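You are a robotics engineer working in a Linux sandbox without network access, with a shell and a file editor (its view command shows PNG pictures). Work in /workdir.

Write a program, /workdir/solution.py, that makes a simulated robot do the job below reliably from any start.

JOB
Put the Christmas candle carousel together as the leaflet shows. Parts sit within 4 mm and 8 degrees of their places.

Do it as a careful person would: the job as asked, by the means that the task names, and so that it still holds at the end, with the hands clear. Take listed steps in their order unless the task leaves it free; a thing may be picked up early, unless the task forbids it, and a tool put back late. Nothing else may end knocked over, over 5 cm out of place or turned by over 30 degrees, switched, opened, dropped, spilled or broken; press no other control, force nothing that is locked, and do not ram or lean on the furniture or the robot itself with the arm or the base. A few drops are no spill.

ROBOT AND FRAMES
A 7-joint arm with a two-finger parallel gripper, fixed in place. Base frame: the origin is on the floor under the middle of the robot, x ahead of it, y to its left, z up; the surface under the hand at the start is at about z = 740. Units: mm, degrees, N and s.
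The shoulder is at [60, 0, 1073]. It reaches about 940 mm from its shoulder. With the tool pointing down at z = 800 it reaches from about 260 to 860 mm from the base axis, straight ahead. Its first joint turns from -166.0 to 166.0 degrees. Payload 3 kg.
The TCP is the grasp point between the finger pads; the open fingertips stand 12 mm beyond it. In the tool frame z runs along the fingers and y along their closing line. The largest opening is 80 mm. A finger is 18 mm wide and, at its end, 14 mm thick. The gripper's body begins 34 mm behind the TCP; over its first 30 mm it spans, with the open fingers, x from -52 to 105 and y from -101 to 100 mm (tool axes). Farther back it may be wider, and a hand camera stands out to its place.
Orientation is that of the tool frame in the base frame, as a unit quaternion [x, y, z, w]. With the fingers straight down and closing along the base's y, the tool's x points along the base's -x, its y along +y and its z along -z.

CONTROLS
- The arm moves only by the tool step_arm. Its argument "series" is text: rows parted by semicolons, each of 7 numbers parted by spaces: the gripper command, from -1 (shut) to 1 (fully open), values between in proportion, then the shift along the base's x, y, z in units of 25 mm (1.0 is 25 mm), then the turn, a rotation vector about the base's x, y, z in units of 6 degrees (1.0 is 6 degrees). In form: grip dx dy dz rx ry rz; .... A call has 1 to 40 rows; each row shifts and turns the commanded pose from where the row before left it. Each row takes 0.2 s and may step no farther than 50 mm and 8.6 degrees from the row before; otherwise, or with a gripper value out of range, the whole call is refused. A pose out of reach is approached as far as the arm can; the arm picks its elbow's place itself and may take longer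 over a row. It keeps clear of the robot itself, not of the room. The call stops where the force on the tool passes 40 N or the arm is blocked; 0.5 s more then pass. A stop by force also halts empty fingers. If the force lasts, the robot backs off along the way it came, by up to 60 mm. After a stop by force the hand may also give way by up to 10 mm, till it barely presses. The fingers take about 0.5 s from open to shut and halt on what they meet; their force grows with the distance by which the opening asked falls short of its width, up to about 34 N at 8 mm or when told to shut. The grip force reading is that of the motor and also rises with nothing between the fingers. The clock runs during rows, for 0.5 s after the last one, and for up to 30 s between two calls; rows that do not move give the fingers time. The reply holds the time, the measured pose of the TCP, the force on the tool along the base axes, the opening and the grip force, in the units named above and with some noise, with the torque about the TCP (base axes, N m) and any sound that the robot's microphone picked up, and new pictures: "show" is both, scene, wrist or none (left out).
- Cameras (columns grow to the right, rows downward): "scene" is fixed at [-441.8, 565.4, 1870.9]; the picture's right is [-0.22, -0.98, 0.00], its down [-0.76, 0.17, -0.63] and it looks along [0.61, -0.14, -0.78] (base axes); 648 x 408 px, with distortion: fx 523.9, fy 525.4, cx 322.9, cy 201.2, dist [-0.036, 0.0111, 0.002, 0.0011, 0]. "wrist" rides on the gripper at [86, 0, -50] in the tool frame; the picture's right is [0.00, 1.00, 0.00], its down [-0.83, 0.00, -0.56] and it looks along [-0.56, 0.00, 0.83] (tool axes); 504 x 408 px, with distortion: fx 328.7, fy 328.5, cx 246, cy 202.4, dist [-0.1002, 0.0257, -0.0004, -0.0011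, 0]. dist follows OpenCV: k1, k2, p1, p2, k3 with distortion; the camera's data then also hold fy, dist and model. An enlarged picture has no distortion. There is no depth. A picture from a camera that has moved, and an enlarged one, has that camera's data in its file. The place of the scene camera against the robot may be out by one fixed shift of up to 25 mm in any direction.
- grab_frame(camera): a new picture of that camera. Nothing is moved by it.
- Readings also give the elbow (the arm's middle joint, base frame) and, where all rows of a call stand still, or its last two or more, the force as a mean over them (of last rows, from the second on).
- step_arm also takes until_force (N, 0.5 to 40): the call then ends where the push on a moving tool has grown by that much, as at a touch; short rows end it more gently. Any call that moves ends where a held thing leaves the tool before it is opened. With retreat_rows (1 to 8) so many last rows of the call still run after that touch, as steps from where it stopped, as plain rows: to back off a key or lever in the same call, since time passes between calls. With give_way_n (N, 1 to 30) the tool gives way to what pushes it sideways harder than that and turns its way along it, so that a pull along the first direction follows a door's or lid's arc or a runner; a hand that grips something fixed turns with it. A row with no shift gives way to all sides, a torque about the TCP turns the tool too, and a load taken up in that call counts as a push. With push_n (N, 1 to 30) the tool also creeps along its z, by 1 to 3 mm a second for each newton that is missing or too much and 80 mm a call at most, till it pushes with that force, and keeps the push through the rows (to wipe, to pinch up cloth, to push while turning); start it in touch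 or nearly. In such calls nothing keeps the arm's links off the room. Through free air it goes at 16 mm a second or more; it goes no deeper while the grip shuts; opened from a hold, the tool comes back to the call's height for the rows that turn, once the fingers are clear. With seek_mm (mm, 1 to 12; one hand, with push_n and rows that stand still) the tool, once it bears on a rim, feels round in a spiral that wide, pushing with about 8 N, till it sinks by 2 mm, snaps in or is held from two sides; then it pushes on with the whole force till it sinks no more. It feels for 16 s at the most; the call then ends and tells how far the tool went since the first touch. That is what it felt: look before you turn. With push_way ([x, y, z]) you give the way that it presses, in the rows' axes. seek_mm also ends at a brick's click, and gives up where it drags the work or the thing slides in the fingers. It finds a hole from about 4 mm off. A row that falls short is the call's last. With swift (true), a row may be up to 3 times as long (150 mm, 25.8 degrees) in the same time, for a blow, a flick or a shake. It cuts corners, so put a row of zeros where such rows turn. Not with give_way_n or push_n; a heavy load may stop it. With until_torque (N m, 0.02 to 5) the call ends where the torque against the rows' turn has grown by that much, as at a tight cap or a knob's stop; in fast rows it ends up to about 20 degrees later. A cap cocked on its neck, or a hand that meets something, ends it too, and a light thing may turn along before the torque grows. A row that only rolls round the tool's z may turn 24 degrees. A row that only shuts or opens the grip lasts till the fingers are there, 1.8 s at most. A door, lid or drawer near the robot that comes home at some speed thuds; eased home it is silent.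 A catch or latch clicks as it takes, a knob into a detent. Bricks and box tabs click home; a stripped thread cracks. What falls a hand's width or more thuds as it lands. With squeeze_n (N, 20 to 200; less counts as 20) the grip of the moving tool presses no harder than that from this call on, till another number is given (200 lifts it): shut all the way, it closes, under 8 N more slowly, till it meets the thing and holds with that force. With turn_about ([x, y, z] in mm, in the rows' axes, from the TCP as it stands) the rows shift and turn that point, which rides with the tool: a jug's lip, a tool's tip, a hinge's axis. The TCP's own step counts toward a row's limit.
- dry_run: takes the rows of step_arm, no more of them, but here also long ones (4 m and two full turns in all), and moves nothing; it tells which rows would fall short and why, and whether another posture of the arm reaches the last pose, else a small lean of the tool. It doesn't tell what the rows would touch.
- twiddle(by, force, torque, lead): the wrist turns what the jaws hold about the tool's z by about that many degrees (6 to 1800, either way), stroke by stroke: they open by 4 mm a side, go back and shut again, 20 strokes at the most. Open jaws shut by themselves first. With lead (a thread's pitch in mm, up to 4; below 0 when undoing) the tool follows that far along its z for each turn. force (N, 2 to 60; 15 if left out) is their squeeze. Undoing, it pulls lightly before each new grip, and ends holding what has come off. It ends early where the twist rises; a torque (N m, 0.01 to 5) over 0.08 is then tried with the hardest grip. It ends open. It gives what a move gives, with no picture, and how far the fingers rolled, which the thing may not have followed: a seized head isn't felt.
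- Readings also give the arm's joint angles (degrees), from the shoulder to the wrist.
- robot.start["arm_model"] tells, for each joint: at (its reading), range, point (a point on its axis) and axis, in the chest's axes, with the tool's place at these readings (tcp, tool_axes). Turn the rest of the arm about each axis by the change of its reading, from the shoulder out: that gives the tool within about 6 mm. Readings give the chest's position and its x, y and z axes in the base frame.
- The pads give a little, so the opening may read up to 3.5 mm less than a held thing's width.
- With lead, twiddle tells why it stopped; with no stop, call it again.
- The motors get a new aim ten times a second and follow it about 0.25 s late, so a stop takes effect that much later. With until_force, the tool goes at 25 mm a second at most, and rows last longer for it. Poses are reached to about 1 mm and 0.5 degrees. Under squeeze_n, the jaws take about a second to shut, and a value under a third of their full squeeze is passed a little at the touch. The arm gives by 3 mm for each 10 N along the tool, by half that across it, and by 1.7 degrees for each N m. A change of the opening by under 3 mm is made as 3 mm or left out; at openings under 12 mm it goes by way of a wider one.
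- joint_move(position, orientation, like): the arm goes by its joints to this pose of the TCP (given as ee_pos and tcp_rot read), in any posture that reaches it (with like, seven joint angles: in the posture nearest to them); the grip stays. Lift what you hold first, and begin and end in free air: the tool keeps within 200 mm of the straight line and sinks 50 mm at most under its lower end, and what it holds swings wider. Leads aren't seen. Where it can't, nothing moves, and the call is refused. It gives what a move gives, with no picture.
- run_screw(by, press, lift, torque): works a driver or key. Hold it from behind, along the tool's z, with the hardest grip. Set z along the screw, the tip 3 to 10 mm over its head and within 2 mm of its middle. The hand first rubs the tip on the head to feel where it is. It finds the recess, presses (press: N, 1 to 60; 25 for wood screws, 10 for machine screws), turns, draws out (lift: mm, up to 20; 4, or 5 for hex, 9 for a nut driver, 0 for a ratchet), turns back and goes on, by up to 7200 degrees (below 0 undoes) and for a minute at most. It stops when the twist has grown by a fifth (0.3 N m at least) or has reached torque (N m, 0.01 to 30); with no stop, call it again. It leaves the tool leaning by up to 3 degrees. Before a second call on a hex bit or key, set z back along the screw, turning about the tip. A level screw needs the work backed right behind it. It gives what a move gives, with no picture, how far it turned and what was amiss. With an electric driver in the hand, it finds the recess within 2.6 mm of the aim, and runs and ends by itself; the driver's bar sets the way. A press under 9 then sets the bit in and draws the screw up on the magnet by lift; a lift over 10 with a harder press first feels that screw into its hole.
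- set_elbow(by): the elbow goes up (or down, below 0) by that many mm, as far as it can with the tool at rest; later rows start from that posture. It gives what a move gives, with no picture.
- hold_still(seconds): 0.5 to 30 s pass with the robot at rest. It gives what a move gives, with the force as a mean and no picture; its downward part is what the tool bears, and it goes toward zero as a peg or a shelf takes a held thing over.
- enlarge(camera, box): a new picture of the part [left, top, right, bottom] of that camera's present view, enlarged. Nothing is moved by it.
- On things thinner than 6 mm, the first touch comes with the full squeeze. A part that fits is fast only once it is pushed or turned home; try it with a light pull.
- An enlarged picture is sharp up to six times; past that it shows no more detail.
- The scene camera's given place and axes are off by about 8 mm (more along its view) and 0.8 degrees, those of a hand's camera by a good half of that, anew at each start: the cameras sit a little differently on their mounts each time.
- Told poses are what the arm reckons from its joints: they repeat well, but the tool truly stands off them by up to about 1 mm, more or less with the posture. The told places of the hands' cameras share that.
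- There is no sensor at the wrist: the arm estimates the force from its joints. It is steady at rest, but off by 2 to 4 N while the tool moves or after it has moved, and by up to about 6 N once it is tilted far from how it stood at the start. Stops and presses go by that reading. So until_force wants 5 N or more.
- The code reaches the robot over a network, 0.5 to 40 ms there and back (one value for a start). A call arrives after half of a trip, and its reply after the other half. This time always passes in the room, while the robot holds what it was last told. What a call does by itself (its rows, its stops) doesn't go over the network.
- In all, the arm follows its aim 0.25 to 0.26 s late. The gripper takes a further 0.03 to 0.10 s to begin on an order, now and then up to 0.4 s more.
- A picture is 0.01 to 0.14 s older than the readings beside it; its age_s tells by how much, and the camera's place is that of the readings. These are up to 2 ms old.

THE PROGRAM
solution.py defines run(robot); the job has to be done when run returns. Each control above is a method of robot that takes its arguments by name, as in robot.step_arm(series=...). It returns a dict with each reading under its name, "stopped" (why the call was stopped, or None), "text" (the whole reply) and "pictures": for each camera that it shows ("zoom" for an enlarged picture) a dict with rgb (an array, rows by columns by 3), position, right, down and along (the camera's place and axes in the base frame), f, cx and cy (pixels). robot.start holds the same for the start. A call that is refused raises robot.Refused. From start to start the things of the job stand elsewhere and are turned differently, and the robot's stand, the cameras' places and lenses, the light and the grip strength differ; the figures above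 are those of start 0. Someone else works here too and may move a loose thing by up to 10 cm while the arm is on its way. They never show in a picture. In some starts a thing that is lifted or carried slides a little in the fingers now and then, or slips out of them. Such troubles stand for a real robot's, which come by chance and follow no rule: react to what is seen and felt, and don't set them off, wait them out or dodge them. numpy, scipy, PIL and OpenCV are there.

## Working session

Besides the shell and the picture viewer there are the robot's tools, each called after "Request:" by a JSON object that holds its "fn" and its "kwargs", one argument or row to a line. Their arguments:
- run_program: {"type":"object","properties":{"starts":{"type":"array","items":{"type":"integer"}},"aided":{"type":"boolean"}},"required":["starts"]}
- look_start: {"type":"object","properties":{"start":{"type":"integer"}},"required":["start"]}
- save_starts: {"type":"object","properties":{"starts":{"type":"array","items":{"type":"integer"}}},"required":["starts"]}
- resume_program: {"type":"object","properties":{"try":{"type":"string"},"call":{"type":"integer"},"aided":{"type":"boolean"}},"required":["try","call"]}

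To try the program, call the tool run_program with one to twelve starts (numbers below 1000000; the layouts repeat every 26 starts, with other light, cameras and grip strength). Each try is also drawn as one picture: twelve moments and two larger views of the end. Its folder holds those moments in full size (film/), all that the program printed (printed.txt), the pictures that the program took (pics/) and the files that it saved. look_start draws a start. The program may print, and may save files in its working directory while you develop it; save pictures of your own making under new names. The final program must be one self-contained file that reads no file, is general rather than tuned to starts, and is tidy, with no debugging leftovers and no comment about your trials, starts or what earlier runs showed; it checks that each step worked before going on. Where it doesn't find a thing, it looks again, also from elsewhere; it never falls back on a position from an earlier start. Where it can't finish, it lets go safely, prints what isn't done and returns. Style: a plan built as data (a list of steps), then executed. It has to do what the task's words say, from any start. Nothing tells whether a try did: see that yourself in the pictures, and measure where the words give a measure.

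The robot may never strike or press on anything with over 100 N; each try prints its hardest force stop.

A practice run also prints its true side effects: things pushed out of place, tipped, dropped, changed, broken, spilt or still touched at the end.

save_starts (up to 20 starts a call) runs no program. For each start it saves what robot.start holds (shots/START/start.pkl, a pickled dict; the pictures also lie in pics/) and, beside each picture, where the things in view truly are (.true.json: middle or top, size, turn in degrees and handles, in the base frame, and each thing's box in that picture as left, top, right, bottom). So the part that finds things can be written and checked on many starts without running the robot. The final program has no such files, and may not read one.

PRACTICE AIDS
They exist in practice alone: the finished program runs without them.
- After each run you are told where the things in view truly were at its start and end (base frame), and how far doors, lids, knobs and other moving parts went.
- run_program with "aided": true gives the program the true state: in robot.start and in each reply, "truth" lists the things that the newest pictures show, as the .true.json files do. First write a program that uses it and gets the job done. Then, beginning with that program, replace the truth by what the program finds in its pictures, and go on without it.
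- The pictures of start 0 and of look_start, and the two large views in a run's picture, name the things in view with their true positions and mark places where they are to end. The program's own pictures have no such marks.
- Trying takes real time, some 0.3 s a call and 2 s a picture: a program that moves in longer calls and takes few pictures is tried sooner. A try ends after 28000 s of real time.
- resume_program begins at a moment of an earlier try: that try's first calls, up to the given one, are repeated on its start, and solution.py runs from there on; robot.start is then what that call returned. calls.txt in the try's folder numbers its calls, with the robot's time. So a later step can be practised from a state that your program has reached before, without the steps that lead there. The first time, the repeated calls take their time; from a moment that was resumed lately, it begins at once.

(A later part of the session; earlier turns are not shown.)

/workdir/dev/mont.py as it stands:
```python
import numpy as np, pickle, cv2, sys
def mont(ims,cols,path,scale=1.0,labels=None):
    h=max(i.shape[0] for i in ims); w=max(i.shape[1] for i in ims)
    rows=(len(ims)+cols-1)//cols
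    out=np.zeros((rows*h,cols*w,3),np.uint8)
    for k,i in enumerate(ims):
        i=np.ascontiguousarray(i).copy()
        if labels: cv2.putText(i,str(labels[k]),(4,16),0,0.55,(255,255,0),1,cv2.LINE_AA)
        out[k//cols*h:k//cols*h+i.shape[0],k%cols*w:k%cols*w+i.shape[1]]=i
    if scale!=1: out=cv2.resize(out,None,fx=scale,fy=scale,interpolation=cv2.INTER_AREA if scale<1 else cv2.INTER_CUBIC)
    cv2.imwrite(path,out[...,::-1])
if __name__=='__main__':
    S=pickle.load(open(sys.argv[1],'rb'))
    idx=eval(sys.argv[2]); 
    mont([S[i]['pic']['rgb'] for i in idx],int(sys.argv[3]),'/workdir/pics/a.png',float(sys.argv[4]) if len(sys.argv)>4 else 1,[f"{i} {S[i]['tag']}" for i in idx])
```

Request:
{"fn": "run_program", "kwargs": {
  "starts": [0,3,10,12,17,22,24,5],
  "aided": true
}}

```text
start 0: the program ran to its end; ended at 52 s after 48 calls; force stops 0; side effects: none; picture: runs/014_start0/film.png
truly, at the start (base frame, mm): carousel base middle [488.0, 354.0, 768.0], turned -45.0 degrees; carousel turntable middle [335.0, 612.0, 813.0], turned -127.0 degrees; wooden tree middle [490.0, 669.0, 769.0], turned 39.0 degrees; wooden tree middle [100.0, 499.0, 769.0], turned -123.0 degrees; wooden snowman middle [676.0, 4.0, 764.0], turned 131.0 degrees; carousel post middle [196.0, 568.0, 811.0], turned -45.0 degrees; carousel candle middle [274.0, 489.0, 781.0], turned -45.0 degrees; carousel post middle [235.0, 529.0, 811.0], turned -45.0 degrees; carousel candle middle [313.0, 450.0, 781.0], turned -45.0 degrees; carousel bridge middle [241.0, 389.0, 746.0], turned 142.0 degrees; fan hub middle [541.0, 108.0, 762.0], turned 83.0 degrees; fan vane middle [623.0, 434.0, 752.0], turned -41.0 degrees; fan vane middle [655.0, 199.0,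 764.0], turned 46.0 degrees; fan vane middle [416.0, 149.0, 752.0], turned 137.0 degrees; fan vane middle [742.0, 287.0, 751.0], turned 158.0 degrees; fan vane middle [830.0, 164.0, 752.0], turned -26.0 degrees
truly, at the end (base frame, mm): carousel base middle [488.0, 354.0, 768.0], turned -45.0 degrees; carousel turntable middle [335.0, 612.0, 813.0], turned -127.0 degrees; wooden tree middle [490.0, 669.0, 769.0], turned 39.0 degrees; wooden tree middle [100.0, 499.0, 769.0], turned -123.0 degrees; wooden snowman middle [676.0, 4.0, 764.0], turned 131.0 degrees; carousel post middle [196.0, 568.0, 811.0], turned -45.0 degrees; carousel candle middle [274.0, 489.0, 781.0], turned -45.0 degrees; carousel post middle [235.0, 529.0, 811.0], turned -45.0 degrees; carousel candle middle [313.0, 450.0, 781.0], turned -45.0 degrees; carousel bridge middle [241.0, 389.0, 746.0], turned 142.0 degrees; fan hub middle [541.0, 108.0, 762.0], turned 83.0 degrees; fan vane middle [623.0, 434.0, 752.0], turned -41.0 degrees; fan vane middle [655.0, 199.0, 764.0], turned 46.0 degrees; fan vane middle [416.0, 149.0, 752.0], turned 137.0 degrees; fan vane middle [742.0, 287.0, 751.0], turned 158.0 degrees; fan vane middle [830.0, 164.0, 752.0], turned -26.0 degrees
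43 ['dq survey [ 4.  0. -4. -0. -0. -0.  0.]', 'dq cal [ 5. -0. -5.  0.  1. -0. -1.]', 'dq cal [ 4. -0. -4. -0.  1.  0. -1.]', 'dq cal [ 4.  0. -4. -0.  1. -0. -0.]', 'noik cal']

start 3: the program ran to its end; ended at 56 s after 50 calls; force stops 0; side effects: none; picture: runs/014_start3/film.png
truly, at the start (base frame, mm): carousel base middle [428.0, 442.0, 768.0], turned -50.0 degrees; carousel turntable middle [303.0, 704.0, 813.0], turned -49.0 degrees; wooden tree middle [315.0, 565.0, 769.0], turned 38.0 degrees; wooden tree middle [190.0, 691.0, 769.0], turned 94.0 degrees; wooden snowman middle [807.0, 108.0, 764.0], turned -170.0 degrees; carousel post middle [117.0, 651.0, 811.0], turned -48.0 degrees; carousel candle middle [191.0, 568.0, 781.0], turned -48.0 degrees; carousel post middle [154.0, 610.0, 811.0], turned -48.0 degrees; carousel candle middle [227.0, 527.0, 781.0], turned -48.0 degrees; carousel bridge middle [111.0, 491.0, 746.0], turned -47.0 degrees; fan hub middle [628.0, 354.0, 762.0], turned 103.0 degrees; fan vane middle [576.0, 147.0, 752.0], turned -47.0 degrees; fan vane middle [282.0, 254.0, 741.0], turned -5.0 degrees; fan vane middle [449.0, 221.0, 752.0], turned 51.0 degrees; fan vane middle [694.0, 237.0, 752.0], turned 105.0 degrees; fan vane middle [633.0, 43.0, 752.0], turned 171.0 degrees
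truly, at the end (base frame, mm): carousel base middle [428.0, 442.0, 768.0], turned -50.0 degrees; carousel turntable middle [303.0, 704.0, 813.0], turned -49.0 degrees; wooden tree middle [315.0, 565.0, 769.0], turned 38.0 degrees; wooden tree middle [190.0, 691.0, 769.0], turned 94.0 degrees; wooden snowman middle [807.0, 108.0, 764.0], turned -170.0 degrees; carousel candle middle [191.0, 568.0, 781.0], turned -48.0 degrees; carousel post middle [154.0, 610.0, 811.0], turned -48.0 degrees; carousel candle middle [227.0, 527.0, 781.0], turned -48.0 degrees; carousel bridge middle [111.0, 491.0, 746.0], turned -47.0 degrees; fan hub middle [628.0, 354.0, 762.0], turned 103.0 degrees; fan vane middle [576.0, 147.0, 752.0], turned -47.0 degrees; fan vane middle [282.0, 254.0, 741.0], turned -5.0 degrees; fan vane middle [449.0, 221.0, 752.0], turned 51.0 degrees; fan vane middle [694.0, 237.0, 752.0], turned 105.0 degrees; fan vane middle [633.0, 43.0, 752.0], turned 171.0 degrees; fan vane middle [499.0, 106.0, 752.0], turned -14.0 degrees
51 ['dq survey [-6. -0.  6.  0.  0. -0. -0.]', 'dq cal [ 3.  0. -3.  0.  1. -0. -1.]']

start 10: the program ran to its end; ended at 55 s after 50 calls; force stops 0; side effects: none; picture: runs/014_start10/film.png
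truly, at the start (base frame, mm): carousel base middle [556.0, 449.0, 768.0], turned -47.0 degrees; carousel turntable middle [449.0, 729.0, 813.0], turned 48.0 degrees; wooden tree middle [503.0, 658.0, 769.0], turned -22.0 degrees; wooden tree middle [256.0, 457.0, 769.0], turned 51.0 degrees; wooden snowman middle [606.0, 274.0, 764.0], turned -124.0 degrees; carousel post middle [242.0, 628.0, 811.0], turned -32.0 degrees; carousel candle middle [336.0, 568.0, 781.0], turned -32.0 degrees; carousel post middle [289.0, 598.0, 811.0], turned -32.0 degrees; carousel candle middle [383.0, 539.0, 781.0], turned -32.0 degrees; carousel bridge middle [354.0, 374.0, 746.0], turned 148.0 degrees; fan hub middle [747.0, 399.0, 762.0], turned -42.0 degrees; fan vane middle [698.0, 125.0, 752.0], turned 2.0 degrees; fan vane middle [755.0, 263.0, 764.0], turned 56.0 degrees; fan vane middle [912.0, 81.0, 758.0], turned 65.0 degrees; fan vane middle [484.0, 269.0, 751.0], turned -41.0 degrees; fan vane middle [849.0, 330.0, 752.0], turned -2.0 degrees
truly, at the end (base frame, mm): carousel base middle [556.0, 449.0, 768.0], turned -47.0 degrees; carousel turntable middle [449.0, 729.0, 813.0], turned 48.0 degrees; wooden tree middle [503.0, 658.0, 769.0], turned -22.0 degrees; wooden tree middle [256.0, 457.0, 769.0], turned 51.0 degrees; wooden snowman middle [606.0, 274.0, 764.0], turned -124.0 degrees; carousel post middle [242.0, 628.0, 811.0], turned -32.0 degrees; carousel candle middle [336.0, 568.0, 781.0], turned -32.0 degrees; carousel post middle [289.0, 598.0, 811.0], turned -32.0 degrees; carousel candle middle [383.0, 539.0, 781.0], turned -32.0 degrees; carousel bridge middle [354.0, 374.0, 746.0], turned 148.0 degrees; fan hub middle [747.0, 399.0, 762.0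], turned -42.0 degrees; fan vane middle [698.0, 125.0, 752.0], turned 2.0 degrees; fan vane middle [755.0, 263.0, 764.0], turned 56.0 degrees; fan vane middle [912.0, 81.0, 758.0], turned 65.0 degrees; fan vane middle [484.0, 269.0, 751.0], turned -41.0 degrees; fan vane middle [849.0, 330.0, 752.0], turned -2.0 degrees
36 ['dq survey [ 4.  0. -4. -0. -0.  0.  0.]']

start 12: the program ran to its end; ended at 54 s after 50 calls; force stops 0; side effects: none; picture: runs/014_start12/film.png
truly, at the start (base frame, mm): carousel base middle [534.0, 356.0, 768.0], turned -46.0 degrees; carousel turntable middle [485.0, 601.0, 813.0], turned -120.0 degrees; wooden tree middle [573.0, 697.0, 769.0], turned 24.0 degrees; wooden tree middle [623.0, 577.0, 769.0], turned -6.0 degrees; wooden snowman middle [474.0, 213.0, 764.0], turned 150.0 degrees; carousel post middle [255.0, 587.0, 811.0], turned -42.0 degrees; carousel candle middle [338.0, 513.0, 781.0], turned -42.0 degrees; carousel post middle [296.0, 550.0, 811.0], turned -42.0 degrees; carousel candle middle [379.0, 477.0, 781.0], turned -42.0 degrees; carousel bridge middle [236.0, 460.0, 746.0], turned -64.0 degrees; fan hub middle [806.0, 290.0, 762.0], turned 125.0 degrees; fan vane middle [771.0, -57.0, 751.0], turned -14.0 degrees; fan vane middle [689.0, 442.0, 752.0], turned -124.0 degrees; fan vane middle [927.0, 182.0, 752.0], turned -77.0 degrees; fan vane middle [786.0, 158.0, 764.0], turned 40.0 degrees; fan vane middle [654.0, 29.0, 752.0], turned 127.0 degrees
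truly, at the end (base frame, mm): carousel base middle [534.0, 356.0, 768.0], turned -46.0 degrees; carousel turntable middle [485.0, 601.0, 813.0], turned -120.0 degrees; wooden tree middle [573.0, 697.0, 769.0], turned 24.0 degrees; wooden tree middle [623.0, 577.0, 769.0], turned -6.0 degrees; wooden snowman middle [474.0, 213.0, 764.0], turned 150.0 degrees; carousel post middle [255.0, 587.0, 811.0], turned -42.0 degrees; carousel candle middle [338.0, 513.0, 781.0], turned -42.0 degrees; carousel post middle [296.0, 550.0, 811.0], turned -42.0 degrees; carousel candle middle [379.0, 477.0, 781.0], turned -42.0 degrees; carousel bridge middle [236.0, 460.0, 746.0], turned -64.0 degrees; fan hub middle [806.0, 290.0, 762.0], turned 125.0 degrees; fan vane middle [771.0, -57.0, 751.0], turned -14.0 degrees; fan vane middle [689.0, 442.0, 752.0], turned -124.0 degrees; fan vane middle [927.0, 182.0, 752.0], turned -77.0 degrees; fan vane middle [786.0, 158.0, 764.0], turned 40.0 degrees; fan vane middle [654.0, 29.0, 752.0], turned 127.0 degrees
34 ['dq survey [ 3. -0. -3.  0. -0. -0.  0.]', 'dq survey [-3. -0.  3.  0.  0. -0. -0.]', 'dq cal [-6.  0.  6.  0.  0. -0.  0.]']

start 17: the program ran to its end; ended at 48 s after 47 calls; force stops 0; side effects: none; picture: runs/014_start17/film.png
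truly, at the start (base frame, mm): carousel base middle [405.0, 275.0, 768.0], turned -142.0 degrees; carousel turntable middle [239.0, 750.0, 813.0], turned 162.0 degrees; wooden tree middle [324.0, 625.0, 769.0], turned -145.0 degrees; wooden snowman middle [780.0, 166.0, 764.0], turned -124.0 degrees; carousel post middle [207.0, 548.0, 811.0], turned -50.0 degrees; carousel candle middle [279.0, 463.0, 781.0], turned -50.0 degrees; carousel post middle [243.0, 506.0, 811.0], turned -50.0 degrees; carousel candle middle [314.0, 421.0, 781.0], turned -50.0 degrees; carousel bridge middle [196.0, 390.0, 746.0], turned -34.0 degrees; fan hub middle [692.0, -25.0, 762.0], turned 84.0 degrees; fan vane middle [762.0, 276.0, 752.0], turned 58.0 degrees; fan vane middle [628.0, 385.0, 751.0], turned 72.0 degrees; fan vane middle [650.0, 258.0, 751.0], turned -61.0 degrees; fan vane middle [587.0, 77.0, 752.0], turned 95.0 degrees; fan vane middle [472.0, 125.0, 752.0], turned -142.0 degrees; fan vane middle [840.0, -79.0, 752.0], turned -157.0 degrees
truly, at the end (base frame, mm): carousel base middle [405.0, 275.0, 768.0], turned -142.0 degrees; carousel turntable middle [239.0, 750.0, 813.0], turned 162.0 degrees; wooden tree middle [167.0, 628.0, 769.0], turned -173.0 degrees; wooden snowman middle [780.0, 166.0, 764.0], turned -124.0 degrees; carousel post middle [207.0, 548.0, 811.0], turned -50.0 degrees; carousel candle middle [279.0, 463.0, 781.0], turned -50.0 degrees; carousel post middle [243.0, 506.0, 811.0], turned -50.0 degrees; carousel candle middle [314.0, 421.0, 781.0], turned -50.0 degrees; carousel bridge middle [196.0, 390.0, 746.0], turned -34.0 degrees; fan hub middle [692.0, -25.0, 762.0], turned 84.0 degrees; fan vane middle [762.0, 276.0, 752.0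], turned 58.0 degrees; fan vane middle [628.0, 385.0, 751.0], turned 72.0 degrees; fan vane middle [650.0, 258.0, 751.0], turned -61.0 degrees; fan vane middle [587.0, 77.0, 752.0], turned 95.0 degrees; fan vane middle [472.0, 125.0, 752.0], turned -142.0 degrees; fan vane middle [840.0, -79.0, 752.0], turned -157.0 degrees
43 ['dq survey [ 6.  0. -5. -0. -0.  0.  0.]', 'dq survey [-5. -0.  5. -0.  0. -0. -0.]', 'dq cal [ 6.  0. -6.  0. -1. -0.  1.]', 'dq cal [ 5.  0. -5. -0.  1.  0. -0.]', 'dq cal [ 4.  0. -4. -0. -1.  1.  1.]', 'noik cal']

start 22: the program ran to its end; ended at 57 s after 50 calls; force stops 0; side effects: none; picture: runs/014_start22/film.png
truly, at the start (base frame, mm): carousel base middle [413.0, 504.0, 768.0], turned -40.0 degrees; carousel turntable middle [267.0, 811.0, 813.0], turned 14.0 degrees; wooden tree middle [196.0, 519.0, 769.0], turned 168.0 degrees; wooden tree middle [15.0, 735.0, 769.0], turned 69.0 degrees; wooden snowman middle [502.0, 224.0, 764.0], turned -4.0 degrees; carousel post middle [110.0, 745.0, 811.0], turned -38.0 degrees; carousel candle middle [198.0, 677.0, 781.0], turned -38.0 degrees; carousel post middle [154.0, 711.0, 811.0], turned -38.0 degrees; carousel candle middle [242.0, 644.0, 781.0], turned -38.0 degrees; carousel bridge middle [259.0, 402.0, 746.0], turned -34.0 degrees; fan hub middle [388.0, 289.0, 762.0], turned -6.0 degrees; fan vane middle [636.0, 513.0, 751.0], turned 141.0 degrees; fan vane middle [641.0, 92.0, 752.0], turned 34.0 degrees; fan vane middle [879.0, 295.0, 752.0], turned -19.0 degrees; fan vane middle [686.0, 368.0, 751.0], turned -74.0 degrees; fan vane middle [798.0, 350.0, 752.0], turned -139.0 degrees
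truly, at the end (base frame, mm): carousel base middle [413.0, 504.0, 768.0], turned -40.0 degrees; carousel turntable middle [267.0, 811.0, 813.0], turned 14.0 degrees; wooden tree middle [196.0, 519.0, 769.0], turned 168.0 degrees; wooden tree middle [15.0, 735.0, 769.0], turned 69.0 degrees; wooden snowman middle [502.0, 224.0, 764.0], turned -4.0 degrees; carousel post middle [110.0, 745.0, 811.0], turned -38.0 degrees; carousel candle middle [198.0, 677.0, 781.0], turned -38.0 degrees; carousel post middle [154.0, 711.0, 811.0], turned -38.0 degrees; carousel candle middle [242.0, 644.0, 781.0], turned -38.0 degrees; carousel bridge middle [259.0, 402.0, 746.0], turned -34.0 degrees; fan hub middle [388.0, 289.0, 762.0], turned -6.0 degrees; fan vane middle [636.0, 513.0, 751.0], turned 141.0 degrees; fan vane middle [641.0, 92.0, 752.0], turned 34.0 degrees; fan vane middle [879.0, 295.0, 752.0], turned -19.0 degrees; fan vane middle [686.0, 368.0, 751.0], turned -74.0 degrees; fan vane middle [798.0, 350.0, 752.0], turned -139.0 degrees
51 ['dq survey [ 4.  0. -4. -0. -0.  0.  0.]', 'dq survey [-3.  0.  3. -0.  0.  0. -0.]', 'dq cal [-5. -0.  4.  0.  0. -0.  0.]', 'dq cal [ 3. -0. -3.  0.  1. -0. -1.]']

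start 24: the program ran to its end; ended at 56 s after 50 calls; force stops 0; side effects: none; picture: runs/014_start24/film.png
truly, at the start (base frame, mm): carousel base middle [684.0, 113.0, 768.0], turned -84.0 degrees; carousel turntable middle [726.0, 343.0, 813.0], turned 162.0 degrees; wooden tree middle [537.0, 211.0, 769.0], turned -97.0 degrees; wooden tree middle [635.0, 464.0, 769.0], turned -111.0 degrees; wooden snowman middle [447.0, -328.0, 764.0], turned 29.0 degrees; carousel post middle [540.0, 463.0, 811.0], turned -90.0 degrees; carousel candle middle [540.0, 352.0, 781.0], turned -90.0 degrees; carousel post middle [540.0, 408.0, 811.0], turned -90.0 degrees; carousel candle middle [540.0, 297.0, 781.0], turned -90.0 degrees; carousel bridge middle [440.0, 417.0, 746.0], turned -99.0 degrees; fan hub middle [467.0, -78.0, 762.0], turned -30.0 degrees; fan vane middle [504.0, 42.0, 752.0], turned -179.0 degrees; fan vane middle [638.0, -108.0, 752.0], turned -101.0 degrees; fan vane middle [459.0, -178.0, 751.0], turned -36.0 degrees; fan vane middle [779.0, -194.0, 752.0], turned -28.0 degrees; fan vane middle [694.0, -316.0, 752.0], turned -177.0 degrees
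truly, at the end (base frame, mm): carousel base middle [684.0, 113.0, 768.0], turned -84.0 degrees; carousel turntable middle [726.0, 343.0, 813.0], turned 162.0 degrees; wooden tree middle [537.0, 211.0, 769.0], turned -97.0 degrees; wooden tree middle [635.0, 464.0, 769.0], turned -111.0 degrees; wooden snowman middle [447.0, -328.0, 764.0], turned 29.0 degrees; carousel post middle [540.0, 463.0, 811.0], turned -90.0 degrees; carousel candle middle [540.0, 352.0, 781.0], turned -90.0 degrees; carousel post middle [540.0, 408.0, 811.0], turned -90.0 degrees; carousel candle middle [540.0, 297.0, 781.0], turned -90.0 degrees; carousel bridge middle [440.0, 417.0, 746.0], turned -99.0 degrees; fan hub middle [467.0, -78.0, 762.0], turned -30.0 degrees; fan vane middle [504.0, 42.0, 752.0], turned -179.0 degrees; fan vane middle [638.0, -108.0, 752.0], turned -101.0 degrees; fan vane middle [459.0, -178.0, 751.0], turned -36.0 degrees; fan vane middle [779.0, -194.0, 752.0], turned -28.0 degrees; fan vane middle [694.0, -316.0, 752.0], turned -177.0 degrees
11 ['dq survey [ 5.  0. -4.  0. -0. -0.  0.]']

start 5: the program ran to its end; ended at 55 s after 50 calls; force stops 0; side effects: none; picture: runs/014_start5/film.png
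truly, at the start (base frame, mm): carousel base middle [544.0, 362.0, 768.0], turned -44.0 degrees; carousel turntable middle [528.0, 669.0, 813.0], turned -94.0 degrees; wooden tree middle [173.0, 550.0, 769.0], turned 154.0 degrees; wooden tree middle [396.0, 585.0, 769.0], turned 170.0 degrees; wooden snowman middle [824.0, 209.0, 764.0], turned 164.0 degrees; carousel post middle [262.0, 567.0, 811.0], turned -44.0 degrees; carousel candle middle [341.0, 489.0, 781.0], turned -44.0 degrees; carousel post middle [301.0, 528.0, 811.0], turned -44.0 degrees; carousel candle middle [381.0, 451.0, 781.0], turned -44.0 degrees; carousel bridge middle [278.0, 413.0, 746.0], turned 143.0 degrees; fan hub middle [584.0, 126.0, 762.0], turned -90.0 degrees; fan vane middle [772.0, 337.0, 752.0], turned 96.0 degrees; fan vane middle [482.0, 175.0, 752.0], turned -177.0 degrees; fan vane middle [716.0, 76.0, 751.0], turned -54.0 degrees; fan vane middle [907.0, -68.0, 751.0], turned 6.0 degrees; fan vane middle [732.0, -44.0, 752.0], turned -149.0 degrees
truly, at the end (base frame, mm): carousel base middle [544.0, 362.0, 768.0], turned -44.0 degrees; carousel turntable middle [528.0, 669.0, 813.0], turned -94.0 degrees; wooden tree middle [173.0, 550.0, 769.0], turned 154.0 degrees; wooden tree middle [396.0, 585.0, 769.0], turned 170.0 degrees; wooden snowman middle [824.0, 209.0, 764.0], turned 164.0 degrees; carousel post middle [262.0, 567.0, 811.0], turned -44.0 degrees; carousel candle middle [341.0, 489.0, 781.0], turned -44.0 degrees; carousel post middle [301.0, 528.0, 811.0], turned -44.0 degrees; carousel candle middle [381.0, 451.0, 781.0], turned -44.0 degrees; carousel bridge middle [278.0, 413.0, 746.0], turned 143.0 degrees; fan hub middle [584.0, 126.0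, 762.0], turned -90.0 degrees; fan vane middle [772.0, 337.0, 752.0], turned 96.0 degrees; fan vane middle [482.0, 175.0, 752.0], turned -177.0 degrees; fan vane middle [716.0, 76.0, 751.0], turned -54.0 degrees; fan vane middle [907.0, -68.0, 751.0], turned 6.0 degrees; fan vane middle [732.0, -44.0, 752.0], turned -149.0 degrees
34 ['dq survey [ 4.  0. -4. -0. -0.  0.  0.]', 'dq survey [-4.  0.  4. -0.  0.  0. -0.]']
```

```bash
cd /workdir; python3 dev/mont.py runs/016_start10/shots.pkl "range(15)" 5 0.75
```

```text
Traceback (most recent call last):
  File "/workdir/dev/mont.py", line 13, in <module>
    S=pickle.load(open(sys.argv[1],'rb'))
                  ~~~~^^^^^^^^^^^^^^^^^^
FileNotFoundError: [Errno 2] No such file or directory: 'runs/016_start10/shots.pkl'
```

View /workdir/pics/a.png

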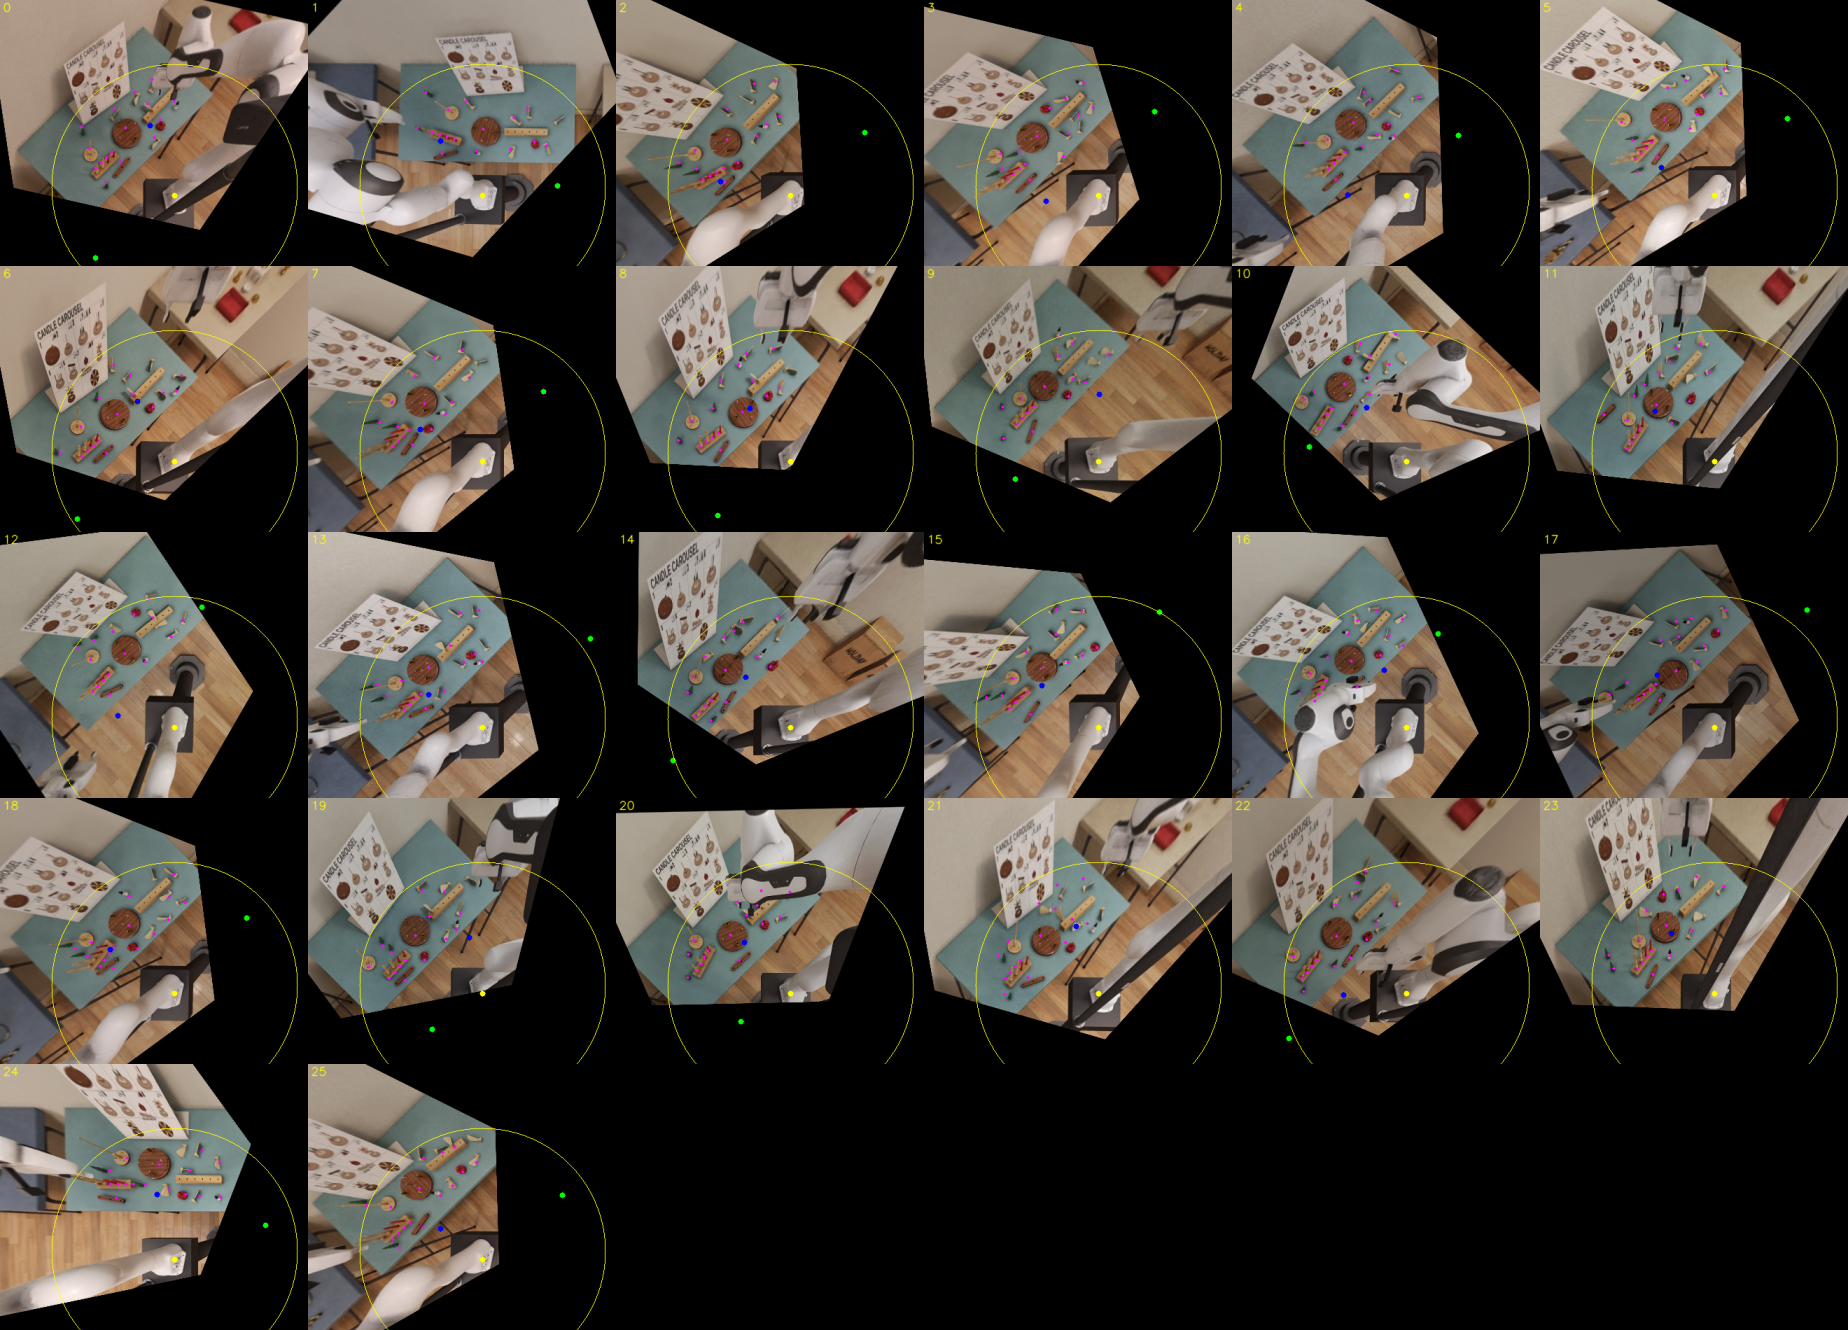

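```bash
cd /workdir
cat > dev/mont.py <<'EOF'
import numpy as np, pickle, cv2, sys
def mont(ims,cols,path='/workdir/pics/a.png',scale=1.0,labels=None):
    h=max(i.shape[0] for i in ims); w=max(i.shape[1] for i in ims)
    rows=(len(ims)+cols-1)//cols
    out=np.zeros((rows*h,cols*w,3),np.uint8)
    for k,i in enumerate(ims):
        i=np.ascontiguousarray(i).copy()
        if labels: cv2.putText(i,str(labels[k]),(4,18),0,0.6,(255,255,0),2,cv2.LINE_AA)
        out[k//cols*h:k//cols*h+i.shape[0],k%cols*w:k%cols*w+i.shape[1]]=i
    if scale!=1: out=cv2.resize(out,None,fx=scale,fy=scale,interpolation=cv2.INTER_AREA if scale<1 else cv2.INTER_CUBIC)
    cv2.imwrite(path,out[...,::-1])
EOF
cd dev; python3 - <<'EOF'
from mont import *
ims=[]
for s,idx in ((10,[0,1,2,3,4,5,6,7,8,10]),(3,[2,3,6,7,12])):
    S=pickle.load(open(f'/workdir/runs/014_start{s}/shots.pkl','rb'))['S']; ims+=[S[i]['pic']['rgb'][::-1,::-1] for i in idx]
mont(ims,5,scale=.75)
EOF
```

```text
(no output)
```

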